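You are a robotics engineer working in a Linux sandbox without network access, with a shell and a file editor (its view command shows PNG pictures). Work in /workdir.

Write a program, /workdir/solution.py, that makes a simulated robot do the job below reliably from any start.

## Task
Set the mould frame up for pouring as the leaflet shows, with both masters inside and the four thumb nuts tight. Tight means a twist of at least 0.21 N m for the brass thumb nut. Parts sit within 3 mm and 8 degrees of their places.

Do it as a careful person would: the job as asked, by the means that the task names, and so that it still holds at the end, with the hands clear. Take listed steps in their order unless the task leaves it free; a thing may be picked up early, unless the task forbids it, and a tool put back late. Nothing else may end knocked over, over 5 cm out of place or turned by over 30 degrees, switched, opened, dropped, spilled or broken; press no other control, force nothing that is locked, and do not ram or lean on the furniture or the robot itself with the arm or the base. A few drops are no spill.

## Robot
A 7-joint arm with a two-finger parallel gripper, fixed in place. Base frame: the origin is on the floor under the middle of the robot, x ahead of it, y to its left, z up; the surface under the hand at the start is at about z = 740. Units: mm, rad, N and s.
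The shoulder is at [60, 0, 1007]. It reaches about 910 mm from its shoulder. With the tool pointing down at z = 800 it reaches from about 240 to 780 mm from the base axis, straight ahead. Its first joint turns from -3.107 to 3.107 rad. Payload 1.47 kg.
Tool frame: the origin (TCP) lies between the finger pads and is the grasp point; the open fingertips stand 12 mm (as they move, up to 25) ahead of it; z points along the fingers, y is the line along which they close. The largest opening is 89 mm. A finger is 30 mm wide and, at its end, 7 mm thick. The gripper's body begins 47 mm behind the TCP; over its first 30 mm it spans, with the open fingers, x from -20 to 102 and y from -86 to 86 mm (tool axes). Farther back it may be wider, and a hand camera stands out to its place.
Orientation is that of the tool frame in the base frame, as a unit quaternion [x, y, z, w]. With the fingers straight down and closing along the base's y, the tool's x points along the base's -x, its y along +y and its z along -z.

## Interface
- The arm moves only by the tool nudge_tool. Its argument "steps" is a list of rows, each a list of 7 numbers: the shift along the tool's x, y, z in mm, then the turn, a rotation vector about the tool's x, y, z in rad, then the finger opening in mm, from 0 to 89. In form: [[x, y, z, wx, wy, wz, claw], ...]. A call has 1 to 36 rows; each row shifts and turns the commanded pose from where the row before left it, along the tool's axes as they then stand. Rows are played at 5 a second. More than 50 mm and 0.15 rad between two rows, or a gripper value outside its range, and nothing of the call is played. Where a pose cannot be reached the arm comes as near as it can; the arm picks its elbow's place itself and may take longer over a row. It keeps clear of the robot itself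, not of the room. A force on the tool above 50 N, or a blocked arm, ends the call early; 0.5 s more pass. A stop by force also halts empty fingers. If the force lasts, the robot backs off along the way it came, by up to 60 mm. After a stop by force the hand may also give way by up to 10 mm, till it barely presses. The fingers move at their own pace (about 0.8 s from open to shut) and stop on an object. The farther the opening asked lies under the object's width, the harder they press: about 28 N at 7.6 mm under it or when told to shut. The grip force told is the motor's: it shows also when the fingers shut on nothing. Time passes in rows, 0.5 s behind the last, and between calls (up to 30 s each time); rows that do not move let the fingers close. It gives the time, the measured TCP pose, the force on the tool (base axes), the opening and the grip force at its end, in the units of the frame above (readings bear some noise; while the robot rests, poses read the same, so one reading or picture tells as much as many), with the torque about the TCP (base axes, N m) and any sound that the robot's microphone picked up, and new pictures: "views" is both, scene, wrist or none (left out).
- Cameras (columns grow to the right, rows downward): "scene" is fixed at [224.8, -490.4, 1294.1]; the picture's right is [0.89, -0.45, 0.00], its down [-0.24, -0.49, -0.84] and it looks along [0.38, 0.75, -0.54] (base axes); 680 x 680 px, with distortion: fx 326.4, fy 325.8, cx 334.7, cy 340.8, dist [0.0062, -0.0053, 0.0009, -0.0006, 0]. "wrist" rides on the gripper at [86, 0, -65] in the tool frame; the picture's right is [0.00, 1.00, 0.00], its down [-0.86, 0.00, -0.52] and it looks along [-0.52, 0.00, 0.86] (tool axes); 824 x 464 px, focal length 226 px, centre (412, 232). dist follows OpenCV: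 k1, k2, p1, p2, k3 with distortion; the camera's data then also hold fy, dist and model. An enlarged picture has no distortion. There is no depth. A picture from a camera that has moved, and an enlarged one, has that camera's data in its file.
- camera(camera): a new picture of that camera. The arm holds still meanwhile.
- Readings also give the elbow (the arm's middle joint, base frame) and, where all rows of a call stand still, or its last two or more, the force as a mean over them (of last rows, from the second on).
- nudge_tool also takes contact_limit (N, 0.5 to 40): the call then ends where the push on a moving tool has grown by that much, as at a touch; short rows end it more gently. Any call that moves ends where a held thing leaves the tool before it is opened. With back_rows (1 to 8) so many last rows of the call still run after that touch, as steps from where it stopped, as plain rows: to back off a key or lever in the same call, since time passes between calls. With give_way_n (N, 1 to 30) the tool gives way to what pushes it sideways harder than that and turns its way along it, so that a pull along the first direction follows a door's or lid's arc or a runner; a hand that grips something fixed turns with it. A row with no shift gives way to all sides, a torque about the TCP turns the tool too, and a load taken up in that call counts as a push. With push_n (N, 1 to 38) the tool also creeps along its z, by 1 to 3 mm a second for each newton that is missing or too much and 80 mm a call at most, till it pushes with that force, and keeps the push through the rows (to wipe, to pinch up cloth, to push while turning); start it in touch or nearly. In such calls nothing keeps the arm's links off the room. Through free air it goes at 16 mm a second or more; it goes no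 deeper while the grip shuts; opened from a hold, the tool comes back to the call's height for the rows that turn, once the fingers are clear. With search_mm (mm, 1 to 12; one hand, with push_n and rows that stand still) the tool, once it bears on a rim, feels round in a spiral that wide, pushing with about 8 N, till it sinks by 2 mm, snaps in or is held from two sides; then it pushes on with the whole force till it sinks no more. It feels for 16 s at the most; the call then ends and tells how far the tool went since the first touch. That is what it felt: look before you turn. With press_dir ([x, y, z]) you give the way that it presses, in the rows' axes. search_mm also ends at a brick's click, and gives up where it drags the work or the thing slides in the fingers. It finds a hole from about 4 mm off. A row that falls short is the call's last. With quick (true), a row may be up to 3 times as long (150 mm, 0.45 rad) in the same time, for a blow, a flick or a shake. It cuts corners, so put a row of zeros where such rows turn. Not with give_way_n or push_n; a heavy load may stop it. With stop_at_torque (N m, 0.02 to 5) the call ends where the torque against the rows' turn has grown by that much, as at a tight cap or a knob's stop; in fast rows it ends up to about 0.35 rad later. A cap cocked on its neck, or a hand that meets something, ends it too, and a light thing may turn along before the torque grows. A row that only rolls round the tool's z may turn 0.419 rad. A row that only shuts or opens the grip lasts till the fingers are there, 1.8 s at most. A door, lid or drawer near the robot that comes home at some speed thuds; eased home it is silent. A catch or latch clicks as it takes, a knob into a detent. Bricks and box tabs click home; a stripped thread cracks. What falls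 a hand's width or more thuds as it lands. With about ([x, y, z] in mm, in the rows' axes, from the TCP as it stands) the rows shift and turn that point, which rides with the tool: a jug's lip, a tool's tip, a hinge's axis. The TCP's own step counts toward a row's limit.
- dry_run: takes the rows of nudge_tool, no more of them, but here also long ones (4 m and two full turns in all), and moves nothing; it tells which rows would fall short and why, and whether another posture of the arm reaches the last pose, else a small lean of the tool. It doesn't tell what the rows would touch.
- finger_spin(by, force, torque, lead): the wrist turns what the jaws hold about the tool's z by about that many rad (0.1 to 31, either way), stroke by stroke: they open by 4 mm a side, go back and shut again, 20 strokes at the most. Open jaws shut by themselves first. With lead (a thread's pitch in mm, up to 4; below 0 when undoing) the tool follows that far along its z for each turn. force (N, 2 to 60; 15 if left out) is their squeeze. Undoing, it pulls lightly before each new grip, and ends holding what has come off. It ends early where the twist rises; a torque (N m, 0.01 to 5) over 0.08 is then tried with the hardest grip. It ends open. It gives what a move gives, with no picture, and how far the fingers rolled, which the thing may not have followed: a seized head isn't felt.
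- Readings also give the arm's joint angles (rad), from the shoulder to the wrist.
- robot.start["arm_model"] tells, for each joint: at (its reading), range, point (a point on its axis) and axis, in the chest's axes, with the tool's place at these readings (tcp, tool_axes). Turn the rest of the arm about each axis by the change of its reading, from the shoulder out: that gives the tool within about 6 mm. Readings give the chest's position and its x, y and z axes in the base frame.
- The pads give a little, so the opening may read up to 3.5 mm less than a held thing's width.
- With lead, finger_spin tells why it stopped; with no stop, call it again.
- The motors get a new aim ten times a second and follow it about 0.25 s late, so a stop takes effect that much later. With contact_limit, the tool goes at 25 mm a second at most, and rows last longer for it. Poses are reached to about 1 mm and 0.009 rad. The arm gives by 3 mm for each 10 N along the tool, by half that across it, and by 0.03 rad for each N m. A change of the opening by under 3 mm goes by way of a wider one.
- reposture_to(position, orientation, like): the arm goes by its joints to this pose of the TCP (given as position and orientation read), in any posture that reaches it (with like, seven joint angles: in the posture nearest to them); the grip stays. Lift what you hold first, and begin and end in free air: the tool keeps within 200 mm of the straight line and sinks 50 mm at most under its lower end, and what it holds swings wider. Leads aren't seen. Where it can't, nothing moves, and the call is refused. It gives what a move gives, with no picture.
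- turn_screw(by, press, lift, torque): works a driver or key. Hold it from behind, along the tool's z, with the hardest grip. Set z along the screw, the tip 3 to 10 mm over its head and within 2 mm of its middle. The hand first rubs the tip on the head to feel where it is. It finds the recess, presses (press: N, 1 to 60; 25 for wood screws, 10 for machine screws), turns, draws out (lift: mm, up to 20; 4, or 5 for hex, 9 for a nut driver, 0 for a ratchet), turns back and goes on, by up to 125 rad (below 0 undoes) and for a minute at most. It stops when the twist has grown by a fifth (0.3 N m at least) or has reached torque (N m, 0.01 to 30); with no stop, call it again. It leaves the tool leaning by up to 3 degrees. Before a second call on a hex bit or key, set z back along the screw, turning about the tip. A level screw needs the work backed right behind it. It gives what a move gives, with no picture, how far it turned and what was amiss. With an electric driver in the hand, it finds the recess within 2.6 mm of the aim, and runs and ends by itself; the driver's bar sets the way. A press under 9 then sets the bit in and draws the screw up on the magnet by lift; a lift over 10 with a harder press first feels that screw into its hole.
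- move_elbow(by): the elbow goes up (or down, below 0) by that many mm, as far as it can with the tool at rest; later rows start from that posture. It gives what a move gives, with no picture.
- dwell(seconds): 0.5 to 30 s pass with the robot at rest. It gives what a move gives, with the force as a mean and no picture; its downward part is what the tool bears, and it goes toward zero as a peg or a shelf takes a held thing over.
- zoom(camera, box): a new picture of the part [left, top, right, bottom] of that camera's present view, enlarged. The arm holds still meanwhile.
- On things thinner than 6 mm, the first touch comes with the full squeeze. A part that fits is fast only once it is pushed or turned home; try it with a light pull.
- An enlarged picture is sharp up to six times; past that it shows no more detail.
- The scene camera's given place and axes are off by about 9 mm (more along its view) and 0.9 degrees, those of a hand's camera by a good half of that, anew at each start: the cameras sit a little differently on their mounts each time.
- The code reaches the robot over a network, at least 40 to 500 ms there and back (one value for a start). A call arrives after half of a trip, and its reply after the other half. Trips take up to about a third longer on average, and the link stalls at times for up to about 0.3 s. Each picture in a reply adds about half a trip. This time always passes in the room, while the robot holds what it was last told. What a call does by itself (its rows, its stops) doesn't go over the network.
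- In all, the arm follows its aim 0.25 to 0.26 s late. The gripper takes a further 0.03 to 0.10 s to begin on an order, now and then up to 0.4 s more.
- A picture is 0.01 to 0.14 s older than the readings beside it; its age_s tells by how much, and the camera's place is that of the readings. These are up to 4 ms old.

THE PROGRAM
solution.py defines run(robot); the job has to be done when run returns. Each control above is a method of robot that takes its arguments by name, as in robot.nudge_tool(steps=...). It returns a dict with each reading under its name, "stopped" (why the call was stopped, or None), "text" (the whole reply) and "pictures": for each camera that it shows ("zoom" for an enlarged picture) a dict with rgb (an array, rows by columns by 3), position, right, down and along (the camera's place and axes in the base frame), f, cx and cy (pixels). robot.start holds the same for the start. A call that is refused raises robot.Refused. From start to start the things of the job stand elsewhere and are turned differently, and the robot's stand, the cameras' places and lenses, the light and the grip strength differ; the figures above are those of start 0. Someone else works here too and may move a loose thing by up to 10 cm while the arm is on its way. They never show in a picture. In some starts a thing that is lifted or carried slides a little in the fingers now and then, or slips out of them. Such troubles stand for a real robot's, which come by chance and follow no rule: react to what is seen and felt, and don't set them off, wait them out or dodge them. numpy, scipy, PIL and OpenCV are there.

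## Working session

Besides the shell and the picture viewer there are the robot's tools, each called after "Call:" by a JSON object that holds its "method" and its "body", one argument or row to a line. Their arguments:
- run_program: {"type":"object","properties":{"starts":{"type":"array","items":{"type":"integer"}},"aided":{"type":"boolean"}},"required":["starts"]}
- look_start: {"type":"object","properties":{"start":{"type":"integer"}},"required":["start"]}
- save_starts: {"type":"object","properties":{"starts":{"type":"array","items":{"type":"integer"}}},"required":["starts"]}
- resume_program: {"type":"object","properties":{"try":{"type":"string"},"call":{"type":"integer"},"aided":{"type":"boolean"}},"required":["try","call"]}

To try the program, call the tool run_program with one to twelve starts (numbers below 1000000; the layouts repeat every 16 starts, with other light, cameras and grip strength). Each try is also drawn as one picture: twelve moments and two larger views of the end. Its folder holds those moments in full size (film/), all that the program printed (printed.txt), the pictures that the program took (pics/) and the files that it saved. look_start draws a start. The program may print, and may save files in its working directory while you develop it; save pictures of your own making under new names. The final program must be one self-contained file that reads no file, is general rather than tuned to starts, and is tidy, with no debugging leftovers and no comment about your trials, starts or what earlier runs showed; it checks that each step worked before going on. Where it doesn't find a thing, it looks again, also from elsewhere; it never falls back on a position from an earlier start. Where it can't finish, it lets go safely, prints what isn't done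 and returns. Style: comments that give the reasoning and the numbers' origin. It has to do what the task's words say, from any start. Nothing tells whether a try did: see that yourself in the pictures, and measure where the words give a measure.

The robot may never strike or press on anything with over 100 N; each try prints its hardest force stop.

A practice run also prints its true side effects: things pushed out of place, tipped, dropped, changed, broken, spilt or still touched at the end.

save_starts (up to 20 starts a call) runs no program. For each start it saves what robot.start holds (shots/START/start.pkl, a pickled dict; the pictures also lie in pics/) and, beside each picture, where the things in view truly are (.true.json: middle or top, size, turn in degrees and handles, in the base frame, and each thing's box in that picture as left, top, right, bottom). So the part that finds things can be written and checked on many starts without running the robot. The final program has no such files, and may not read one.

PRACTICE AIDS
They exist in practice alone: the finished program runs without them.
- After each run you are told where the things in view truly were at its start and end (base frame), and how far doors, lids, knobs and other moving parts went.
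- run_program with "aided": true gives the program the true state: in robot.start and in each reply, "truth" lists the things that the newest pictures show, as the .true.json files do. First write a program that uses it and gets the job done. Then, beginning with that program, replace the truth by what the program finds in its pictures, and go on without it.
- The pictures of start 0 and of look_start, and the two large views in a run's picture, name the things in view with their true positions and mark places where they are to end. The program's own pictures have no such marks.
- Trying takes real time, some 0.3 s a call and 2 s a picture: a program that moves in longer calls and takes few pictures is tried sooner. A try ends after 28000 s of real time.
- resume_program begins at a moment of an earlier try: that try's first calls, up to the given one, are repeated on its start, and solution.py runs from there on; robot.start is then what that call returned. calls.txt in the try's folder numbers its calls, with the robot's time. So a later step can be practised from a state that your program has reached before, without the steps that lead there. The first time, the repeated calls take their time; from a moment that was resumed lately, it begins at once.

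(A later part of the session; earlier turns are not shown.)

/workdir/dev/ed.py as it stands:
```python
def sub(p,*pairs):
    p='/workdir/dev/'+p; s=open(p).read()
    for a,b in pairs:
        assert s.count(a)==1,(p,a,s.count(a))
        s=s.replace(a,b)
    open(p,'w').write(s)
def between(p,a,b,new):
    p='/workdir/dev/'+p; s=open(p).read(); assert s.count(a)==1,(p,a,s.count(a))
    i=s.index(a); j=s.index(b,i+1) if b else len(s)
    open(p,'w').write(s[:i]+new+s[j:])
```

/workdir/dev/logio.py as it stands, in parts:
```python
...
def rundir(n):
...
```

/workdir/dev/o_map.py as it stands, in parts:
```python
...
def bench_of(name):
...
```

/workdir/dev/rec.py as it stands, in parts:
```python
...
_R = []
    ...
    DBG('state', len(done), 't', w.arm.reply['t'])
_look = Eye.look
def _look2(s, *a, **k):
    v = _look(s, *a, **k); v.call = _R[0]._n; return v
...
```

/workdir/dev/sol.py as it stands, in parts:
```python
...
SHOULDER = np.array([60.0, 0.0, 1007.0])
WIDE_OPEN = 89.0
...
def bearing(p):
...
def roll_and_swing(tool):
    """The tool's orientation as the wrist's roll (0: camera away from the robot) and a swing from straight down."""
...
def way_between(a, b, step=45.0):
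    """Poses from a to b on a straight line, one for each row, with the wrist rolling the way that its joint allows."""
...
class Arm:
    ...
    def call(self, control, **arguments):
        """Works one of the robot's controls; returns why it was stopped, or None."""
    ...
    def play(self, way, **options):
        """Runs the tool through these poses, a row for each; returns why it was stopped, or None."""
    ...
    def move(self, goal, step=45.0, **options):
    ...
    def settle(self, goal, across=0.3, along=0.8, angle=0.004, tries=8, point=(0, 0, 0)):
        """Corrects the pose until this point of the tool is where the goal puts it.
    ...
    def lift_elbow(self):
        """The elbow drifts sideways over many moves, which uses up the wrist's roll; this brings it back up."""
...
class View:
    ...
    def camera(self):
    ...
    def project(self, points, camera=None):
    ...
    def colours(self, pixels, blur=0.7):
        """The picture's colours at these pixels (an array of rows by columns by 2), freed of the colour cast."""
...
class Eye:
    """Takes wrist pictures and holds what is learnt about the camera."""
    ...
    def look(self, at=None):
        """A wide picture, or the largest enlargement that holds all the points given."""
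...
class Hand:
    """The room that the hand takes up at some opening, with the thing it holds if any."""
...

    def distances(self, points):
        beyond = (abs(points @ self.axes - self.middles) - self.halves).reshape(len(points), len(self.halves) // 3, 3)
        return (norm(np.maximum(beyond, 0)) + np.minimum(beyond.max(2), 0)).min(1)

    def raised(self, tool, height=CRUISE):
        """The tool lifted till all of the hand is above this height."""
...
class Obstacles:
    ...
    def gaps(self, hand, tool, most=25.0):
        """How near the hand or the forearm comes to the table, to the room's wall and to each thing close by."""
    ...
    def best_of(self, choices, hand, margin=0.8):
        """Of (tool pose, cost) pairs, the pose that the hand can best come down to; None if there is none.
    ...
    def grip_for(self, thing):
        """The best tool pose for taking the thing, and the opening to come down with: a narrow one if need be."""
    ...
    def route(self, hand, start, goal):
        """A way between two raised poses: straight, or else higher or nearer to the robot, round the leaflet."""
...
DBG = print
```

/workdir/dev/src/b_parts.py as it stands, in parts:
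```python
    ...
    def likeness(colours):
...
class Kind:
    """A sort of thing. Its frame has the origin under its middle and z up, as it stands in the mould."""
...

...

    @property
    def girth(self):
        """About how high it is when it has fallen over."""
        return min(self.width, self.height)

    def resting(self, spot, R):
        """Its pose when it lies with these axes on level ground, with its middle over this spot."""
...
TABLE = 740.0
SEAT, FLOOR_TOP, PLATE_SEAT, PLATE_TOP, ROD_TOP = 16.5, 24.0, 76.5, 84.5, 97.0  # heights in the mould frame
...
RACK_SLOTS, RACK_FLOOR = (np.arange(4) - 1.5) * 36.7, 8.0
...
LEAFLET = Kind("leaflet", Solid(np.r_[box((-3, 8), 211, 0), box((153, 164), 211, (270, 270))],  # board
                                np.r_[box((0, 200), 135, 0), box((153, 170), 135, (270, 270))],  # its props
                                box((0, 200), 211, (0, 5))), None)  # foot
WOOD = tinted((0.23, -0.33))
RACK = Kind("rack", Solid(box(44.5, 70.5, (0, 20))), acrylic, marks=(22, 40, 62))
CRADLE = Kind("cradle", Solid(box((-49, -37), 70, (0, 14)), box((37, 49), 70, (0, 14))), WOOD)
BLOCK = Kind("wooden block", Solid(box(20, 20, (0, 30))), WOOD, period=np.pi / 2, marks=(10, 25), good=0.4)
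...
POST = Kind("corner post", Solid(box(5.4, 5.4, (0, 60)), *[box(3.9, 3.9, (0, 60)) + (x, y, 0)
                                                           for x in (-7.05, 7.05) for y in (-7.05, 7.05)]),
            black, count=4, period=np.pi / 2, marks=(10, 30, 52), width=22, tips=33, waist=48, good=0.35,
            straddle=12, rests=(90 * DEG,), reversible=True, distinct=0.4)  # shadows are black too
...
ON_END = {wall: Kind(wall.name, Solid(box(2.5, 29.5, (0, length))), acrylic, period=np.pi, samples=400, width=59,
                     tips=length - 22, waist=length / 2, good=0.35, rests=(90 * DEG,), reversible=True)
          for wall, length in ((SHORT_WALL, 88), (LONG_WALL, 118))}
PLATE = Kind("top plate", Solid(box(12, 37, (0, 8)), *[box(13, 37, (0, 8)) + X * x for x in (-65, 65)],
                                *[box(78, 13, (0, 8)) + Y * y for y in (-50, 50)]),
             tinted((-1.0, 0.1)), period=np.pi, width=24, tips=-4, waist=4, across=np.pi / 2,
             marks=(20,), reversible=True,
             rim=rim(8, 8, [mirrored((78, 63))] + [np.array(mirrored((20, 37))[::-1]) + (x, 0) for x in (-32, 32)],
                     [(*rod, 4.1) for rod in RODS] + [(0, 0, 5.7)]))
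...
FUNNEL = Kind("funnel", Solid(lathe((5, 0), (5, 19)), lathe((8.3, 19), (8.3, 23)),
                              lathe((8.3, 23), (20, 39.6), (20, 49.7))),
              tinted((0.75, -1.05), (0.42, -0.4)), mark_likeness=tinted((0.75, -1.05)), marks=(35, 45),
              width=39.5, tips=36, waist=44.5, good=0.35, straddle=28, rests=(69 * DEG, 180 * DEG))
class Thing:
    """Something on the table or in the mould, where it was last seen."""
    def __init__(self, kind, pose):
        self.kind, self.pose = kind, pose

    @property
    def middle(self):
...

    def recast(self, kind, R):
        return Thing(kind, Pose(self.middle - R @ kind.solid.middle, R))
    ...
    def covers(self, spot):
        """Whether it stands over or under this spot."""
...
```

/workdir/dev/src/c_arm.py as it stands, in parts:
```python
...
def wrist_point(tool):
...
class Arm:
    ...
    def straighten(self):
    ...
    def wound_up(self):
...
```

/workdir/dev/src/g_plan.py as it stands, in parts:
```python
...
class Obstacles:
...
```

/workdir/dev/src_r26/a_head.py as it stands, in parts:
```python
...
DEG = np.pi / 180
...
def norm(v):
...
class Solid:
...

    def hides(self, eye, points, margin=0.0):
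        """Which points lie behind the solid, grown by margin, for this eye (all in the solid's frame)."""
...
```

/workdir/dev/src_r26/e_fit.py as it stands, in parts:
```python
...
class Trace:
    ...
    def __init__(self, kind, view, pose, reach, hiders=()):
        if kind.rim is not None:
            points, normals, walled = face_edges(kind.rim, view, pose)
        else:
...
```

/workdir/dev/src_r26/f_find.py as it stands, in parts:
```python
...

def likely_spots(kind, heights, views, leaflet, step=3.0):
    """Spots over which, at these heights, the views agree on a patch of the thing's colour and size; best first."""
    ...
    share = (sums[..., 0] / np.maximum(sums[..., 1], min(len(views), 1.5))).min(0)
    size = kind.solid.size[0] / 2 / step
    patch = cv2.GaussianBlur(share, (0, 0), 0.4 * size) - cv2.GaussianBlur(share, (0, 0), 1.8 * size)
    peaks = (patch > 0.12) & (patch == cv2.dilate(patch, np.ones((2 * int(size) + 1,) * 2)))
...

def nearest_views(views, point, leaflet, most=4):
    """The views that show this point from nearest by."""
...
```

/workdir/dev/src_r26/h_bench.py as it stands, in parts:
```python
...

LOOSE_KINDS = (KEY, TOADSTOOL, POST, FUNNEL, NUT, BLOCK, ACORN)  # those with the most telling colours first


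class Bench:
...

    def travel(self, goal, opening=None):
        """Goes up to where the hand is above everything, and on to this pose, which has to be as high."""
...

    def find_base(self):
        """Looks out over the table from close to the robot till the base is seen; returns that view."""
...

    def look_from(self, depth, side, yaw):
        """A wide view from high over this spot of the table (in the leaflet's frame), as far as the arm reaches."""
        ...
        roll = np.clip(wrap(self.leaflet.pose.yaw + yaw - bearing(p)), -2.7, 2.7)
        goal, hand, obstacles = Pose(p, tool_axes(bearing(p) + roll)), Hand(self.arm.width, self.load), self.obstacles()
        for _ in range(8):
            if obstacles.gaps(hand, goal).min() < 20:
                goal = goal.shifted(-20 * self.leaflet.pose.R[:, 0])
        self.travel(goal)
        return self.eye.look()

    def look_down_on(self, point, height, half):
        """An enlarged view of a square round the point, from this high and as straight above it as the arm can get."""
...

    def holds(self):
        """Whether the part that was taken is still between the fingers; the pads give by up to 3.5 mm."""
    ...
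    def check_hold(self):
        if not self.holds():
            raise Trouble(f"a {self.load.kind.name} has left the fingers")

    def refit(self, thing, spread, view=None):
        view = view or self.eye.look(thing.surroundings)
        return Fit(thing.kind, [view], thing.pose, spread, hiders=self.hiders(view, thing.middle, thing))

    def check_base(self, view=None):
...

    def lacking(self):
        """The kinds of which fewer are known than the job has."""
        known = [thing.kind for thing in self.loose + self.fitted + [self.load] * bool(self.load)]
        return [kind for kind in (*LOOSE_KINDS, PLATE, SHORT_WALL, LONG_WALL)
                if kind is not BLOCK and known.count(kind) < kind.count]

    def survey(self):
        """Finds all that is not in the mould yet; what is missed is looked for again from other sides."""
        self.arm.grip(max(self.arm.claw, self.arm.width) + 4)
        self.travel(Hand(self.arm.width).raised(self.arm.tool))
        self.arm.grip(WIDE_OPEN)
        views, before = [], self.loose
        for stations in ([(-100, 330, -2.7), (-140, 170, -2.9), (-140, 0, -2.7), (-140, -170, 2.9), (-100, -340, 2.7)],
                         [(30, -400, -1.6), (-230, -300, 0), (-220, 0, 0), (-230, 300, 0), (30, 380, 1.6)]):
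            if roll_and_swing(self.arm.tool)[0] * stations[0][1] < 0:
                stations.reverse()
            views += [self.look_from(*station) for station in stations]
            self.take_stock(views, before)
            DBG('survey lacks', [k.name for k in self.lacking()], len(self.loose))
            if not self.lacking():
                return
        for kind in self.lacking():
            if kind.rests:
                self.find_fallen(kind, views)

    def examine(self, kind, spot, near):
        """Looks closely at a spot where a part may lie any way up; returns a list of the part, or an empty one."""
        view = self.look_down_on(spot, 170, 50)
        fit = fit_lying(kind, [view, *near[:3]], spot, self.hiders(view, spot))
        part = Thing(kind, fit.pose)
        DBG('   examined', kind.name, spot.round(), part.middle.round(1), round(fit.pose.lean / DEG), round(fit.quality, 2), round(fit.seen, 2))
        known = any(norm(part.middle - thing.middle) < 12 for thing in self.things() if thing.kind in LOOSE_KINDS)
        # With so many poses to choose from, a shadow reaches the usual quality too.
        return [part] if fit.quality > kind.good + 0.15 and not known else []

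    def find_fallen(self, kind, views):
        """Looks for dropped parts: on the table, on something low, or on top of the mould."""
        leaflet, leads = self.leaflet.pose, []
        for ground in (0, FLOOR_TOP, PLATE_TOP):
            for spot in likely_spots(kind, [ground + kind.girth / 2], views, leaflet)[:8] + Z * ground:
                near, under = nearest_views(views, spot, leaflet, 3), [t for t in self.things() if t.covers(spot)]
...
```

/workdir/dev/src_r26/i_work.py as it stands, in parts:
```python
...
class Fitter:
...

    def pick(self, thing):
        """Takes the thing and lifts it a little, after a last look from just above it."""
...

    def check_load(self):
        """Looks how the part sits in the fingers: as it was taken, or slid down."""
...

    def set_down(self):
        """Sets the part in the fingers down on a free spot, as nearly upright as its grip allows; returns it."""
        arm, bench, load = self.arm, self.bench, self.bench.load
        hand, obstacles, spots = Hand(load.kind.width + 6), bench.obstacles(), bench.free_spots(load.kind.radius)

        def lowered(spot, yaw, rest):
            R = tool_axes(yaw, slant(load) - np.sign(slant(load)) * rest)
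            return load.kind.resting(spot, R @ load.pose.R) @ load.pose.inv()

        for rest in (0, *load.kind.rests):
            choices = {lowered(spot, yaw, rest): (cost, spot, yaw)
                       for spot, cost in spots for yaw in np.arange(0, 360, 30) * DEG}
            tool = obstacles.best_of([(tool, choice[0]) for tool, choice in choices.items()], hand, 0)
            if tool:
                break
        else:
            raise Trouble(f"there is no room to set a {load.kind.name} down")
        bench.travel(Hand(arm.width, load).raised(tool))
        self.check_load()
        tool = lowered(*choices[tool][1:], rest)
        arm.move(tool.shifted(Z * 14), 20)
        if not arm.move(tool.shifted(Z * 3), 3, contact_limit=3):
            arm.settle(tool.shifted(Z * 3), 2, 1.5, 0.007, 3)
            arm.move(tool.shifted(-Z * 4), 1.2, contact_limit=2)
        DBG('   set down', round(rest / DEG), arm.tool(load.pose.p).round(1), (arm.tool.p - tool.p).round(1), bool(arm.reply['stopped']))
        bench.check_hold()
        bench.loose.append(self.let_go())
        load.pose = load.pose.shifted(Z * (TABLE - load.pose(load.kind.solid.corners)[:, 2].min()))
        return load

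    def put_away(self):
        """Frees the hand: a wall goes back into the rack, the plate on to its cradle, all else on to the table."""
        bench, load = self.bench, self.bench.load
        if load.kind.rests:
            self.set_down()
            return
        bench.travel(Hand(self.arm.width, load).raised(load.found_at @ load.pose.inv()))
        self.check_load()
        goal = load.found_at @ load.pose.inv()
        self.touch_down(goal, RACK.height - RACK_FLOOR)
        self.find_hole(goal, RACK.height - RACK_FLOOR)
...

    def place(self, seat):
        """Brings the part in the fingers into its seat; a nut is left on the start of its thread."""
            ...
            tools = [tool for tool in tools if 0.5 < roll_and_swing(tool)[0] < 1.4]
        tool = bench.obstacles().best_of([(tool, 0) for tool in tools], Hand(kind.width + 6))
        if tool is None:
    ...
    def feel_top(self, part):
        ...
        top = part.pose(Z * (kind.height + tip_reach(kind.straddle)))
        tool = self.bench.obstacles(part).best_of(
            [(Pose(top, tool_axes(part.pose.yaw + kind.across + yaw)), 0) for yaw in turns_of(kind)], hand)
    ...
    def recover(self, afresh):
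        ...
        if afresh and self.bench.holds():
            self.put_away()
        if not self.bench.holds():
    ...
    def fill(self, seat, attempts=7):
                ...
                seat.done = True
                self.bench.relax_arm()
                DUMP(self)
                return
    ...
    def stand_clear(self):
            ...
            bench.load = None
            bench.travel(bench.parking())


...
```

View /tmp/m.png

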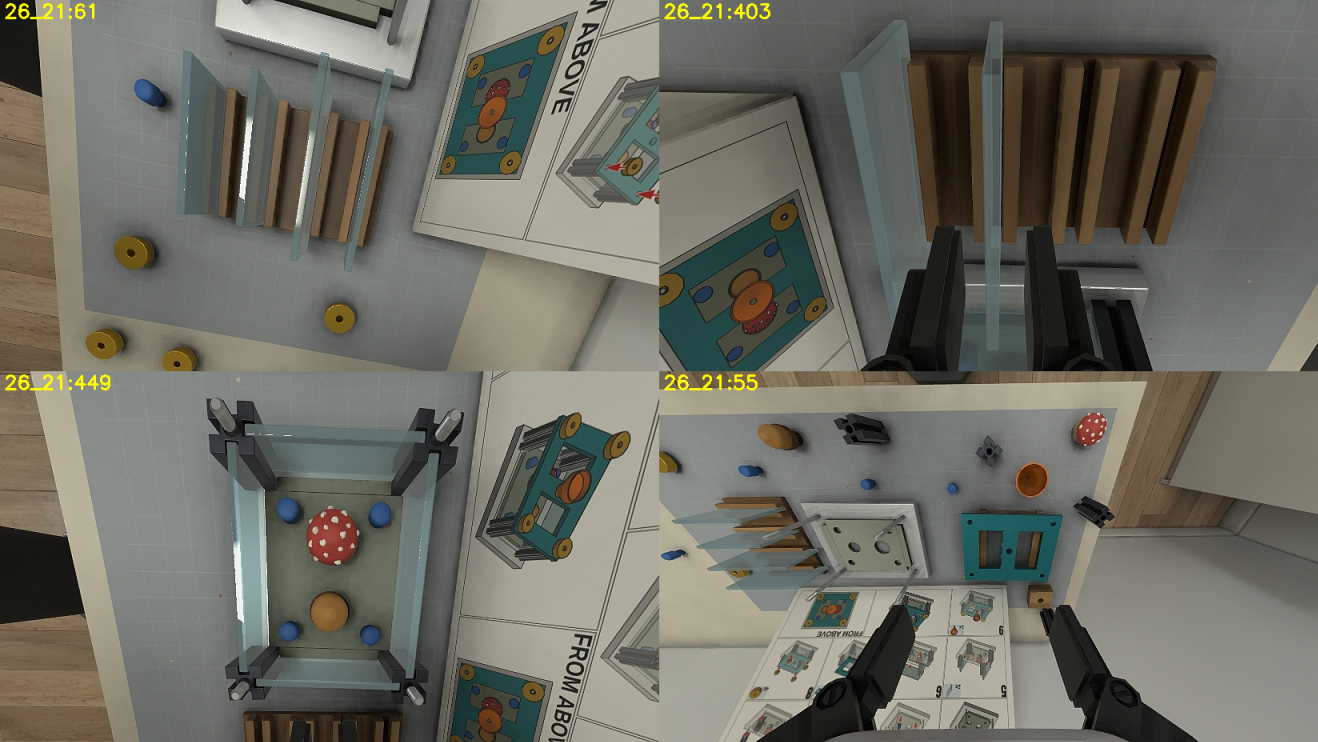

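```bash
cd /workdir/dev && python3 - <<'E'
from ed import *
sub('src/a_head.py',('''    def hides(self''','''    def distances(self, points):
        """About how far the points are outside the solid; below 0 inside."""
        return np.min([(points @ planes[:, :3].T + planes[:, 3]).max(1) for planes in self.planes], axis=0)

    def hides(self'''))
sub('src/b_parts.py',
('''RACK = Kind("rack", Solid(box(44.5, 70.5, (0, 20))), acrylic, marks=(22, 40, 62))''',
'''RACK = Kind("rack", Solid(box(44.5, 70.5, (0, RACK_FLOOR)),
                          *[box(44.5, 3, (0, 20)) + Y * (slot + side) for slot in RACK_SLOTS for side in (-6.3, 6.3)]),
            acrylic, marks=(22, 40, 62))'''),
('''        self.kind, self.pose = kind, pose
''','''        self.kind, self.pose = kind, pose
        self.stray = False  # it has been dropped or moved
'''),
('''    def recast(self''','''    @property
    def top(self):
        return self.pose(self.kind.solid.corners)[:, 2].max()

    def recast(self'''))
sub('src/e_fit.py',('''        if kind.rim is not None:
''','''        # At a grazing angle a top face mirrors the room and loses its colour.
        grazing = kind.likeness and unit(view.camera.p - pose.p) @ pose.R[:, 2] < 0.55
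        if kind.rim is not None and not grazing:
'''))
between('src/f_find.py','def likely_spots','def nearest_views','''def cover(view, things):
    """For each pixel, how high the highest of these things is that shows in it; 0 where there is none."""
    heights, back = np.zeros(view.rgb.shape[:2], np.float32), view.camera.inv()
    pieces = [thing.pose(piece) for thing in things
              for piece in ([LEAFLET.skin] if thing.kind is LEAFLET else thing.kind.solid.pieces)]
    for piece in sorted(pieces, key=lambda corners: corners[:, 2].max()):
        pixels = view.project(piece[back(piece)[:, 2] > 10])
        if len(pixels):
            cv2.fillConvexPoly(heights, cv2.convexHull(pixels.astype(np.int32)), piece[:, 2].max())
    return heights


def likely_spots(kind, heights, views, leaflet, known=(), step=3.0):
    """Spots over which, at these heights, the views agree on a patch of the thing's colour and size; best first."""
    depths, sides = np.arange(-340, 200, step), np.arange(-560, 560, step)
    grid = leaflet.pose(depths[:, None, None] * X + sides[None, :, None] * Y)
    sums = np.zeros((len(heights), *grid.shape[:2], 2))
    for view in views:
        free = view.open_part * (cover(view, [leaflet, *known]) == 0)  # the leaflet shows pictures of all the parts
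        layers = np.dstack([kind.mark_likeness(view.rgb * view.eye.gains) * free, free]).astype(np.float32)
        for total, height in zip(sums, heights):
            total += cv2.remap(layers, view.project(grid + Z * height).astype(np.float32), None, cv2.INTER_LINEAR)
    share = (sums[..., 0] / np.maximum(sums[..., 1], min(len(views), 1.5))).min(0)
    size = min(kind.solid.size[0], kind.height + 30) / 2 / step
    patch = cv2.GaussianBlur(share, (0, 0), 0.4 * size) - cv2.GaussianBlur(share, (0, 0), 1.8 * size)
    peaks = (patch > 0.12) & (patch == cv2.dilate(patch, np.ones((2 * int(size) + 1,) * 2)))
    return grid[peaks][np.argsort(-patch[peaks])]


def fit_standing(kind, views, spot, spread, hiders=()):
    """The best fit of the thing standing near this spot, turned any way. A shadow may have pulled the spot aside."""
    yaws, twist = (np.arange(0, kind.period, 0.27), 0.08) if kind.period else ([0.0], 0)
    fits = [Fit(kind, views, upright(spot, yaw), (spread, spread, 0, 0, 0, twist), hiders=hiders) for yaw in yaws]
    best = max(fits, key=lambda fit: fit.quality)
    if 0.25 < best.quality < 0.7:
        fits += [Fit(kind, views, upright(best.pose.p, yaw), (2 * spread, 2 * spread, 0, 0, 0, twist), hiders=hiders)
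                 for yaw in yaws]
    return max(fits, key=lambda fit: fit.quality)


def likely_poses(kind, views, spot, half, things, most=6):
    """Poses within half of the spot, any way up, in which the part shows its colour to all the views.

    A few hundred random poses each climb to their best fit in a grid that holds how well the views agree.
    """
    step = np.clip(kind.width / 12, 1.5, 2.5)
    corner = np.r_[spot[:2] - half, TABLE - step]
    counts = (np.array([2 * half, 2 * half, 150]) / step).astype(int)
    grid = corner + np.indices(counts).reshape(3, -1, counts[2]).transpose(1, 2, 0) * step
    agreed = 0
    for view in views:
        layers = np.dstack([kind.likeness(cv2.GaussianBlur(view.rgb, (0, 0), 1) * view.eye.gains),
                            cover(view, things), view.open_part]).astype(np.float32)
        like, top, free = cv2.split(cv2.remap(layers, view.project(grid).astype(np.float32), None, cv2.INTER_NEAREST))
        agreed += np.where((free > 0) & (top < grid[..., 2] + 2), like, 0.35 + 0.25 * like) / len(views)
    agreed = np.pad(agreed.reshape(counts)[1:-1, 1:-1, 1:-1] ** 3, 1)
    generator = np.random.default_rng(0)
    skin = generator.permutation(kind.skin)[:150] - kind.solid.middle

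    def score(middles, turns):
        cells = (middles[:, None] + skin @ turns.as_matrix().transpose(0, 2, 1) - corner) / step
        return agreed[tuple(np.clip((cells + 0.5).astype(int), 0, counts - 1).T)].mean(0)

    odds = agreed.ravel() ** 3
    middles = grid.reshape(-1, 3)[generator.choice(odds.size, 8000, p=odds / odds.sum())]
    turns = Rotation.from_quat(generator.normal(size=(8000, 4)))
    best = np.argsort(-score(middles, turns))[:200]
    for size in np.geomspace(0.3, 0.015, 30):
        parents, jitter = np.repeat(best, 12), generator.normal(0, size, (2, 2400, 3))
        jitter[:, ::12] = 0
        middles = middles[parents] + jitter[0] * norm(skin).mean() * 0.7
        turns = Rotation.from_rotvec(jitter[1]) * turns[parents]
        scores = score(middles, turns)
        best = np.arange(0, 2400, 12) + scores.reshape(-1, 12).argmax(1)
    poses = []
    for i in best[np.argsort(-scores[best])]:
        pose = Pose(middles[i], turns[i].as_matrix()) @ Pose(-kind.solid.middle)
        apart = [abs(kind.solid.distances((other.inv() @ pose)(skin + kind.solid.middle))).max() for other in poses]
        if len(poses) < most and scores[i] > 0.15 and min(apart, default=np.inf) > 0.2 * norm(skin).mean():
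            poses.append(pose)
            DBG('     likely', pose(kind.solid.middle).round(), round(pose.lean / DEG), round(scores[i], 2))
    return poses


def fit_fallen(kind, views, spot, half, things):
    """The best fit of a part that has dropped near this spot, however it has come to rest; None if there is none."""
    hiders = [(thing.kind.solid, thing.pose) for thing in things]
    tilt, fits = 3 / norm(kind.solid.size), []
    for guess in likely_poses(kind, views, spot, half, things):
        for pose in [guess] + [Thing(kind, guess).recast(kind, guess.R * (1, -1, -1)).pose] * (not kind.reversible):
            for size in (1.5, 0.7):
                fit = Fit(kind, views, pose, size * np.array([1, 1, 1, tilt, tilt, tilt * bool(kind.period)]), pose.R,
                          hiders=hiders)
                pose = fit.pose
            # It has to rest on something, and can't be sunk into anything.
            skin = pose(kind.skin)
            gap = min(skin[:, 2].min() - TABLE, *[solid.distances(place.inv()(skin)).min() for solid, place in hiders])
            DBG('     fit', pose(kind.solid.middle).round(1), round(pose.lean / DEG), round(fit.quality, 2), round(fit.seen, 2), round(gap, 1))
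            if abs(gap) < 3 and fit.seen > 0.25:
                fits.append(fit)
    return max(fits, key=lambda fit: fit.quality * min(fit.seen, 0.6), default=None)


''')
sub('src/f_find.py',("    size = min(kind.solid.size[0], kind.height + 30) / 2 / step\n","    size = kind.solid.size[0] / 2 / step\n"))

between('src/h_bench.py','    def travel','    def find_base','''    def go(self, way):
        if self.arm.play(way):
            raise Trouble("the arm was stopped on its way: " + self.arm.reply["stopped"])

    def rise(self):
        """Goes up to where the hand and what it holds are above everything."""
        stops = [self.arm.tool, *self.obstacles().way_out(Hand(self.arm.width, self.load), self.arm.tool)]
        self.go([pose for a, b in zip(stops, stops[1:]) if norm(b.p - a.p) > 3 for pose in way_between(a, b, 25)])

    def travel(self, goal, opening=None):
        """Rises, and goes on to this pose, which has to be as high."""
        self.rise()
        if self.arm.wound_up():
            self.relax_arm()
        self.arm.lift_elbow()
        self.arm.claw = opening or self.arm.claw
        self.go(self.obstacles().route(Hand(max(self.arm.width, self.arm.claw), self.load), self.arm.tool, goal))

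    def come_over(self, tool, opening):
        """Travels to where the empty hand can go straight down to this pose."""
        *lower, top = self.obstacles().way_out(Hand(opening), tool)
        self.travel(top, opening)
        for stop in reversed(lower):
            self.go(way_between(self.arm.tool, stop, 12))

    def park(self):
        """Goes above the height of the leaflet's top edge, so far out that the upper arm stands upright."""
        arm = self.arm
        with contextlib.suppress(Trouble):  # an arm that is wound up may not get all the way
            goal = Pose(SHOULDER + level(bearing(arm.tool.p)) * 470 + Z * 40, arm.tool.R)
            self.go(self.obstacles().route(Hand(arm.width, self.load), arm.tool, goal))

    def relax_arm(self):
        """Each time the upper arm passes the vertical, joints 1 and 3 may wind toward their stops, against each other.

        With the upper arm upright their axes are one, so they can be wound back while the hand stays where it is.
        """
        arm = self.arm
        DBG('   relax', arm.reply['joint angles'])
        self.park()
        with contextlib.suppress(Trouble):  # if it is refused, the arm can still work as it is
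            arm.straighten()
            arm.call("move_elbow", by=150)
            _, _, _, elbow, _, wrist, _ = arm.reply["joint angles"]
            like = [bearing(arm.tool.p), 0, 0, elbow, 0, wrist, -roll_and_swing(arm.tool)[0]]
            arm.call("reposture_to", position=arm.reply["position"], orientation=arm.reply["orientation"],
                     like=[float(angle) for angle in like])
        DBG('   relaxed', arm.reply['joint angles'], arm.reply['stopped'])

''')
between('src/h_bench.py','    def look_down_on','    def holds','''    def look_down_on(self, point, height, half, aside=(0, 0, 0)):
        """An enlarged view of a square round the point, from this high and this far aside, or as near as may be."""
        hand, roll, out = Hand(self.arm.width, self.load), roll_and_swing(self.arm.tool)[0], bearing(point)
        choices = []
        for yaw, back in itertools.product(np.arange(-2.5, 2.6, 0.25), (0, 40, 80, 120, 180)):
            shift = aside - level(out) * back
            # A tilt of 0.25 puts what is right under the camera midway between the fingers and the picture's edge.
            R = tool_axes(out + yaw, 0.25 - np.arctan2(shift @ level(out + yaw), height))
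            choices.append((hand.raised(Pose(point + shift + Z * height - R @ self.eye.mount.p, R)),
                            0.05 * abs(yaw - roll) + back / 50))
        goal, _ = self.obstacles().best_of(choices, hand, 8)
        if goal is None:
            raise Trouble("the camera can't be brought over a spot")
        self.travel(goal)
        return self.eye.look(point + box(half, half, 0))

''')
between('src/h_bench.py','    def lacking',None,'''    def lacking(self):
        """The kinds of which fewer are known than the job has."""
        known = [thing.kind for thing in self.loose + self.fitted]
        return [kind for kind in (PLATE, *ON_END, *LOOSE_KINDS) if known.count(kind) < kind.count]

    def survey(self):
        """Finds all that is not in the mould yet; what is missed is looked for again from other sides."""
        untouched, last_place = not self.stood, np.r_[self.arm.tool.p[:2], TABLE]
        self.arm.grip(max(self.arm.claw, self.arm.width) + 4)
        self.rise()
        views = []
        for stations in ([(-100, 330, -2.7), (-140, 170, -2.9), (-140, 0, -2.7), (-140, -170, 2.9), (-100, -340, 2.7)],
                         [(30, -400, -1.6), (-230, -300, 0), (-220, 0, 0), (-230, 300, 0), (30, 380, 1.6)]):
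            if roll_and_swing(self.arm.tool)[0] * stations[0][1] < 0:
                stations.reverse()
            views += [self.look_from(*station, WIDE_OPEN) for station in stations]
            self.take_stock(views, untouched)
            DBG('survey lacks', [k.name for k in self.lacking()], len(self.loose))
            if self.lacking() in ([], [BLOCK]):
                return
        for kind in self.lacking():
            if kind is not BLOCK:
                self.find_fallen(kind, views, last_place)

    def take_stock(self, views, untouched):
        """Finds the things that stand on the table. Once the work has begun, one in a new place may have fallen over."""
        self.loose = [thing for thing in self.loose if thing.kind in STANDS or self.still_there(thing, views)]
        for kind in (PLATE, RACK, *LOOSE_KINDS):
            for spot in likely_spots(kind, kind.marks, views, self.leaflet)[:14] if self.wants(kind) else []:
                # A single view can't tell a part from something of its colour beyond the table's edge.
                near = nearest_views(views, spot + Z * kind.height / 2, self.leaflet.pose)
                taken = any(thing.covers(spot) for thing in self.things()
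                            if kind in LOOSE_KINDS or thing.kind not in STANDS)
                if self.wants(kind) and len(near) > 1 and not taken:
                    with contextlib.suppress(Trouble):  # a false lead may lie where the camera can't go
                        found = self.find_rack(spot) if kind is RACK else self.find_standing(kind, spot, near, untouched)
                        renewed = [thing.kind for thing in found if thing.kind in STANDS]
                        self.loose = [thing for thing in self.loose if thing.kind not in renewed] + found
                        self.stood += [thing.pose.p for thing in found if untouched]

    def wants(self, kind):
        if kind is RACK:  # it is found by its walls
            return any(wall in self.lacking() for wall in ON_END) and not any(t.kind in ON_END for t in self.loose)
        return kind in self.lacking()

    def still_there(self, thing, views):
        """Whether the thing shows its colour where it was last seen, to the nearest views."""
        points = thing.pose(thing.kind.skin)
        shares = [thing.kind.likeness(view.colours(view.project(points[None]))).mean()
                  for view in nearest_views(views, thing.middle, self.leaflet.pose, 3)]
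        DBG('     there', thing.kind.name, np.round(shares, 2))
        return not shares or np.mean(shares) > 0.35

    def find_standing(self, kind, spot, near, untouched):
        hiders = self.hiders(near[0], spot)
        fit = spot_plate(near, spot, hiders) if kind is PLATE else fit_standing(kind, near, spot, 2.5, hiders)
        if fit.quality < kind.good:
            return []
        if not untouched and kind is not BLOCK:
            return self.examine(kind, np.r_[fit.pose.p[:2], TABLE])
        on_cradle = kind is PLATE and fit.pose.p[2] > TABLE + 8
        return [Thing(kind, fit.pose)] + [Thing(CRADLE, fit.pose.shifted(-Z * CRADLE.height))] * int(on_cradle)

    def find_rack(self, near):
        """The rack and its walls, from a look that is repeated till it is from right above them."""
        for _ in range(3):
            found = spot_rack(self.look_down_on(near + Z * 40, 220, 95), near)
            if not found or norm(found[0].pose.p - near) < 20:
                break
            near = found[0].pose.p
        return found

    def find_fallen(self, kind, views, last_place):
        """Looks for a dropped part wherever there is more of its colour than is accounted for, and under the hand."""
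        known, leads = [thing for thing in self.things() if thing.kind.likeness is kind.likeness], []
        spots = [likely_spots(kind, [ground + kind.girth / 2], views, self.leaflet, known)[:4] + Z * ground
                 for ground in (0, FLOOR_TOP, PLATE_TOP - 25, PLATE_TOP)]
        for spot in sorted(np.concatenate(spots), key=lambda spot: -self.promise(kind, spot, views, last_place))[:6]:
            leads.append(np.r_[spot[:2], TABLE])
        leads.insert(2, last_place)
        for i, spot in enumerate(leads):
            if kind in self.lacking() and all(norm(spot - other) > 30 for other in leads[:i]):
                with contextlib.suppress(Trouble):  # a false lead may lie where the camera can't go
                    self.loose += self.examine(kind, spot)

    def promise(self, kind, spot, views, last_place):
        """How well the nearest views agree on the part's colour just over this spot; a part seldom rolls far."""
        point = spot + Z * kind.girth / 2
        likes = [kind.mark_likeness(view.colours(view.project(point[None, None]), 1.5)).item()
                 for view in nearest_views(views, point, self.leaflet.pose, 5)]
        DBG('     lead', spot.round(), np.round(likes, 1), round(norm((spot - last_place)[:2])))
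        return sum(likes) / (len(likes) + 1) - norm((spot - last_place)[:2]) / 800

    def examine(self, kind, spot):
        """Looks from four sides at a spot where a part may lie any way up; returns a list of the part, or an empty one."""
        half = norm(kind.solid.size) / 2 + 40
        things = [thing for thing in self.things() if norm((thing.middle - spot)[:2]) < thing.kind.radius + half + 70]
        ground = max([thing.top - 45 for thing in things if thing.kind is not LEAFLET and thing.covers(spot)] + [TABLE])
        point = np.r_[spot[:2], ground + 20]
        views = [self.look_down_on(point, 130 + half / 2, half, aside * level(bearing(spot) + way))
                 for aside, way in ((0, 0), (100, 1.2), (100, np.pi), (100, -1.2))]
        EXAMINED(self, kind, views, spot, half, things)
        fit = fit_fallen(kind, views, spot, half, things)
        DBG('   examined', kind.name, spot.round(), fit and (fit.pose(kind.solid.middle).round(1), round(fit.pose.lean / DEG), round(fit.quality, 2), round(fit.seen, 2)))
        # With so many poses to choose from, a shadow reaches the usual quality too.
        if not fit or fit.quality < kind.good + 0.15:
            return []
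        part = Thing(kind, fit.pose)
        part.stray = True
        return [part]


''')
sub('src/h_bench.py',
("""def look_from(self, depth, side, yaw):""","""def look_from(self, depth, side, yaw, opening=None):"""),
("""Hand(self.arm.width, self.load), self.obstacles()
        for _ in range(8):""","""Hand(WIDE_OPEN, self.load), self.obstacles()
        for _ in range(8):"""),
("""        self.travel(goal)
        return self.eye.look()
""","""        self.travel(goal, opening)
        return self.eye.look()
"""),
("""most telling colours first
""","""most telling colours first
STANDS = (RACK, CRADLE)
"""))

between('src/i_work.py','    def pick(','    def check_load','''    def pick(self, part):
        """Takes the part and lifts it a little, after a last look from just above it."""
        arm, bench = self.arm, self.bench
        thing, tool, opening = bench.obstacles(part).grip_for(part)
        kind, grip, hand = thing.kind, thing.pose.inv() @ tool, Hand(opening)
        bench.come_over(tool, opening)
        arm.move(tool.shifted(Z * min(hand.raised(tool, thing.top + 8).p[2] - tool.p[2], arm.tool.p[2] - tool.p[2])), 25)
        twist = 0.04 * bool(kind.period or thing.pose.lean > 0.5)
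        fit = bench.refit(thing, (2, 2, 0, 0, 0, twist), but=part)
        DBG(kind.name, thing.pose.p.round(), 'seen', (fit.pose.p - thing.pose.p).round(1), round(fit.quality, 2), round(fit.seen, 2), 'tilt', round(180 - grip.lean / DEG), round(180 - tool.lean / DEG), 'gap', bench.obstacles(part).gaps(hand, tool)[1:].min().round(1))
        bench.loose.remove(part)  # from here on it is either in the hand or has to be looked for anew
        if fit.quality < kind.good:
            raise Trouble(f"the {kind.name} is not where it was")
        thing.pose = fit.pose
        tool = thing.pose @ grip
        if arm.move(tool, 5, contact_limit=4) and norm(arm.tool.p - tool.p) > 2.5:
            raise Trouble(f"the hand touched something on its way down to the {kind.name}")
        arm.settle(tool, 0.6, 0.7, 0.01, 2)
        arm.grip(kind.width - 9)
        DBG('   width', arm.width, arm.force.round(1), (arm.tool.p - tool.p).round(1), arm.reply['grasp_force'])
        if abs(arm.width - kind.width) > 3:
            arm.grip(opening)
            raise Trouble(f"the fingers did not close on the {kind.name}")
        thing.pose = squared(arm.tool.inv() @ thing.pose, kind)
        bench.load = thing
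        arm.move(arm.tool.shifted(20 * Z), 7)
        bench.check_hold()

''')
sub('src/h_bench.py',("""    def refit(self, thing, spread, view=None):
        view = view or self.eye.look(thing.surroundings)
        return Fit(thing.kind, [view], thing.pose, spread, hiders=self.hiders(view, thing.middle, thing))
""","""    def refit(self, thing, spread, view=None, but=None):
        view = view or self.eye.look(thing.surroundings)
        return Fit(thing.kind, [view], thing.pose, spread, hiders=self.hiders(view, thing.middle, but or thing))
"""))
between('src/i_work.py','    def set_down(','    def place(','''    def set_down(self):
        """Sets the part in the fingers down on a free spot, as nearly upright as its grip allows; returns it."""
        arm, bench, load, kind = self.arm, self.bench, self.bench.load, self.bench.load.kind
        hand, obstacles = Hand(kind.width + 6), bench.obstacles()
        places = [(cost, spot, bearing(spot) + yaw) for spot, cost in bench.free_spots(kind.radius)
                  for yaw in np.arange(0, 360, 30) * DEG]
        if kind is PLATE:  # on the table the fingers could not reach under it
            places += [(-9, thing.pose(Z * CRADLE.height), thing.pose.yaw + PLATE.across + yaw)
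                       for thing in bench.loose if thing.kind is CRADLE for yaw in (0, np.pi)]

        def lowered(spot, yaw, rest):
            R = tool_axes(yaw, slant(load) - np.sign(slant(load)) * rest)
            return kind.resting(spot, R @ load.pose.R) @ load.pose.inv()

        for rest in (0, *kind.rests):
            choices = {}
            for cost, spot, yaw in places:
                tool = lowered(spot, yaw, rest)
                if tool(hand.corners)[:, 2].min() > TABLE - LAST_DROP - 2:
                    # What can't be stood up at once is best taken again with its top toward the robot.
                    cost += 2 * (tool @ load.pose).R[:, 2] @ level(bearing(spot))
                    choices[hand.raised(tool, TABLE + 1)] = cost, spot, yaw
            tool, _ = obstacles.best_of([(tool, choice[0]) for tool, choice in choices.items()], hand, 0.5)
            if tool:
                break
        else:
            raise Trouble(f"there is no room to set the {kind.name} down")
        bench.travel(Hand(arm.width, load).raised(tool))
        self.check_load()
        tool = hand.raised(lowered(*choices[tool][1:], rest), TABLE)
        arm.move(tool.shifted(Z * 14), 20)
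        if not arm.move(tool.shifted(Z * 3), 3, contact_limit=3):
            arm.settle(tool.shifted(Z * 3), 2, 1.5, 0.007, 3)
            arm.move(tool.shifted(-Z * 4), 1.2, contact_limit=2)
        DBG('   set down', round(rest / DEG), arm.tool(load.pose.p).round(1), (arm.tool.p - tool.p).round(1), bool(arm.reply['stopped']))
        bench.check_hold()
        part = self.let_go()
        if kind is not PLATE:
            part.pose = kind.resting(np.r_[part.middle[:2], TABLE], part.pose.R)
        for wall in ON_END:
            if kind is ON_END[wall]:
                part = part.recast(wall, np.roll(part.pose.R, 1, 1))
        part.stray = True
        bench.loose.append(part)
        return part

    def fetch(self, kind):
        """Gets a part of this kind into a straight grip; only the funnel has room to go in from a slanting one."""
        bench = self.bench
        if not bench.load:
            parts = [thing for thing in bench.loose if thing.kind is kind]
            if not parts:
                raise Trouble(f"no {kind.name} is to be seen")
            # One that has dropped may be in the way; of the rest, the near ones make room for the far.
            self.pick(min(parts, key=lambda part: (not part.stray, norm(part.middle - SHOULDER))))
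        for _ in range(6):
            if bench.load.kind is kind and abs(slant(bench.load)) < (1.1 if kind is FUNNEL else 0.1):
                return
            self.pick(self.set_down())
        raise Trouble(f"the {kind.name} can't be stood upright")

''')
import re
s=open('src/i_work.py').read()
s=s.replace("tool = bench.obstacles().best_of(","tool, _ = bench.obstacles().best_of(").replace("tool = self.bench.obstacles(part).best_of(","tool, _ = self.bench.obstacles(part).best_of(")
s=s.replace("self.put_away()","self.set_down()").replace("                self.bench.relax_arm()\n","").replace("            bench.travel(bench.parking())\n","            bench.rise()\n            bench.park()\n")
s=re.sub(r'(Trouble\(f?"[^"]*?)\ba (\{|thumb)',r'\1the \2',s)
open('src/i_work.py','w').write(s)
sub('src/h_bench.py',('f"a {self.load.kind.name} has left','f"the {self.load.kind.name} has left'))
sub('rec.py',("_look = Eye.look\n","""def EXAMINED(b, kind, views, spot, half, things):
    names = {id(v): n for n, v in globals().items() if isinstance(v, Kind)}
    _pk.dump(dict(kind=names[id(kind)], calls=[v.call for v in views], spot=spot, half=half, things=[(names[id(t.kind)], t.pose.p, t.pose.R) for t in things]), open(f'exam{_R[0]._n}.pkl', 'wb'))
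_look = Eye.look
"""))
E
./build.sh; python3 -m pyflakes sol.py 2>/dev/null | head
```

```text
1956 solution.py
```

```bash
cd /workdir/dev && export OMP_NUM_THREADS=1 && cat > o_stock.py <<'E'
from survio import *
from o_map import bench_of
import time
S.DBG=lambda *a,**k:None
fs=S.fit_standing; Q=[]
def fs2(kind,*a,**k):
    f=fs(kind,*a,**k); Q.append((kind.name,f.quality,f.pose.p)); return f
S.fit_standing=fs2
for run in all_runs()[int(sys.argv[1])::2]:
    eye,W,base,leaf=first_survey(run); T=truth(int(run.split('_')[1]))
    b=bench_of(rundir(run).split('/')[-1]+'/cal.pkl'); old=b.loose; b.loose=[]; b.fitted=[]; b.stood=[]; b.eye=eye
    b.find_rack=lambda near:[t for t in old if t.kind in(RACK,*ON_END)] if any(t.kind is RACK and norm(t.pose.p-near)<90 for t in old) else []
    Q.clear(); t0=time.time(); b.take_stock(W,True); dt=time.time()-t0
    err=[(round(min([norm(t.pose.p-p) for t in b.loose if t.kind is k]+[99]),1),k.name[-4:]) for k,p,y in T]
    low={}
    for t in b.loose:
        for n,q,p in Q:
            if n==t.kind.name and norm(p-t.pose.p)<.01: low[n[:4]]=min(low.get(n[:4],1),round(q,2))
    sh={}
    for t in b.loose:
        if t.kind in STANDS: continue
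        pts=t.pose(t.kind.skin); s=np.mean([t.kind.likeness(v.colours(v.project(pts[None]))).mean() for v in nearest_views(W,t.middle,leaf,3)])
        sh[t.kind.name[:4]]=min(sh.get(t.kind.name[:4],1),round(float(s),2))
    print(run,[k.name for k in b.lacking()],max(err),*[f'{k}{v}' for k,v in low.items() if v<0.6],'| there',*[f'{k}{v}' for k,v in sh.items() if v<0.6],round(dt,1),flush=True)
E
(timeout 550 python3 o_stock.py 0 > /tmp/a0.txt 2>&1 & timeout 550 python3 o_stock.py 1 > /tmp/a1.txt 2>&1; wait); sort /tmp/a0.txt /tmp/a1.txt | sed 's/np.float64//'
```

```text
16_0 ['toadstool master', 'thumb nut'] (99, 'ster') wood0.59 | there shor0.56 blue0.54 6.1
16_1 [] ((1.6), 'ster') | there shor0.54 blue0.57 5.1
16_2 [] ((1.9), 'post') corn0.48 | there shor0.48 blue0.47 thum0.58 5.9
17_3 ['thumb nut'] ((2.3), ' key') | there shor0.52 blue0.53 thum0.52 6.0
17_5 [] ((1.5), 'post') | there shor0.43 4.3
17_6 [] ((1.3), ' key') | there shor0.48 5.0
17_7 [] ((2.2), 'post') corn0.56 funn0.58 | there shor0.41 5.0
18_10 [] ((1.8), 'post') funn0.59 | there shor0.47 blue0.43 6.3
18_11 [] ((1.6), ' key') | there shor0.36 4.2
18_8 [] ((0.9), ' key') | there shor0.54 5.2
18_9 ['blue key'] (99, ' key') funn0.59 | there shor0.53 4.8
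19_12 ['blue key'] ((69.6), ' key') | there shor0.43 5.8
19_13 ['thumb nut'] ((0.8), ' key') | there shor0.48 blue0.5 5.9
19_14 [] ((1.6), ' key') | there shor0.56 blue0.55 5.4
19_15 [] ((1.5), ' key') corn0.5 | there blue0.4 6.2
21_11 [] ((2.0), ' key') | there shor0.35 5.1
21_12 ['blue key'] ((69.4), ' key') | there shor0.43 4.6
21_15 [] ((1.2), 'ster') toad0.59 corn0.56 | there blue0.4 5.9
21_9 ['blue key'] (99, ' key') | there shor0.51 4.3
26_16 [] ((1.4), ' key') | there shor0.56 4.3
26_17 [] ((1.1), 'ster') | there shor0.57 4.3
26_18 [] ((1.1), 'ster') | there shor0.5 blue0.59 4.6
26_19 ['thumb nut'] ((1.2), ' key') | there shor0.52 4.6
26_20 [] ((0.9), ' key') | there shor0.41 4.8
26_21 [] ((1.1), 'post') | there shor0.38 4.2
26_22 [] ((1.1), 'ster') | there shor0.46 4.5
26_23 ['blue key'] (99, ' key') | there shor0.47 4.3
26_26 [] ((1.2), 'post') funn0.55 thum0.47 | there shor0.42 blue0.43 thum0.4 5.4
```

```bash
cd /workdir/dev && export OMP_NUM_THREADS=1 && python3 - <<'E'
from ed import *
sub('src/h_bench.py',("""                # A single view can't tell a part from something of its colour beyond the table's edge.
                near""","""                near"""),
("""                if self.wants(kind) and len(near) > 1 and not taken:""","""                # A single view can't tell a post from the robot's own black stand, beyond the table's edge.
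                if self.wants(kind) and len(near) > (kind is POST) and not taken:"""),
("""        points = thing.pose(thing.kind.skin)
        shares""","""        points = 0.6 * thing.pose(thing.kind.skin) + 0.4 * thing.middle
        shares"""),("np.mean(shares) > 0.35","np.mean(shares) > 0.3"),
("        DBG('     there', thing.kind.name, np.round(shares, 2))\n","        if shares and np.mean(shares) < 0.4: DBG('     there', thing.kind.name, np.round(shares, 2))\n"))
E
./build.sh; cat > o_plan.py <<'E'
from survio import *
from o_map import bench_of
import time
for run in sys.argv[1:]:
    b=bench_of(rundir(run).split('/')[-1]+'/cal.pkl'); out=[]; t0=time.time()
    for seat in leaflet_steps():
        part=min([t for t in b.loose if t.kind is seat.kind],key=lambda t:norm(t.middle-SHOULDER))
        ob=b.obstacles(part)
        try:
            g,tool,op=ob.grip_for(part); gap=ob.gaps(Hand(op),tool)[1:].min()
            if tool.lean<3.1 or gap<4: out.append(f"{part.kind.name[-4:]} t{180-tool.lean/DEG:.0f} h{wrap(tool.yaw-b.leaflet.pose.yaw)/DEG:.0f} gap{gap:.1f} w{norm(wrist_point(tool)-SHOULDER):.0f} op{op:.0f} n{len(ob.way_out(Hand(op),tool))};")
        except Trouble as e: out.append(str(e))
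        b.loose.remove(part)
    print(run,*out,round(time.time()-t0),flush=True)
E
(timeout 550 python3 o_plan.py 19_14 26_16 26_17 26_18 26_19 26_20 26_21 26_22 > /tmp/a0.txt 2>&1 & timeout 550 python3 o_plan.py 17_7 18_8 21_9 26_26 21_11 21_12 19_13 21_15 > /tmp/a1.txt 2>&1; wait); cat /tmp/a0.txt /tmp/a1.txt
```

```text
1956 solution.py
19_14  key t12 h-32 gap25.0 w588 op28 n1; the hand can't get at the blue key  nut t45 h-20 gap25.0 w634 op42 n1; nnel t28 h40 gap8.4 w640 op54 n1; 15
26_16  key t12 h-39 gap25.0 w605 op28 n1; 10
26_17 8
26_18  nut t20 h-180 gap5.1 w596 op42 n1; 11
26_19  nut t20 h-177 gap5.4 w593 op42 n3; nnel t12 h-45 gap12.1 w641 op54 n3; 10
26_20 9
26_21 post t45 h-14 gap19.7 w632 op36 n1; 9
26_22 9
17_7 post t28 h56 gap25.0 w628 op36 n1;  nut t28 h-119 gap13.6 w626 op42 n1; nnel t12 h13 gap24.8 w593 op54 n1; 12
18_8  key t0 h-105 gap2.7 w590 op28 n1;  nut t12 h33 gap24.4 w629 op42 n1;  nut t12 h-27 gap25.0 w609 op42 n1; 11
21_9 8
26_26  key t12 h-99 gap11.9 w629 op28 n1; 10
21_11 10
21_12  nut t12 h-135 gap4.5 w620 op42 n1; nnel t20 h141 gap9.9 w635 op54 n1; 10
19_13  nut t12 h-168 gap25.0 w633 op42 n1; 9
21_15  key t0 h-90 gap2.7 w543 op28 n1;  key t12 h-84 gap9.4 w614 op28 n1; 16
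```

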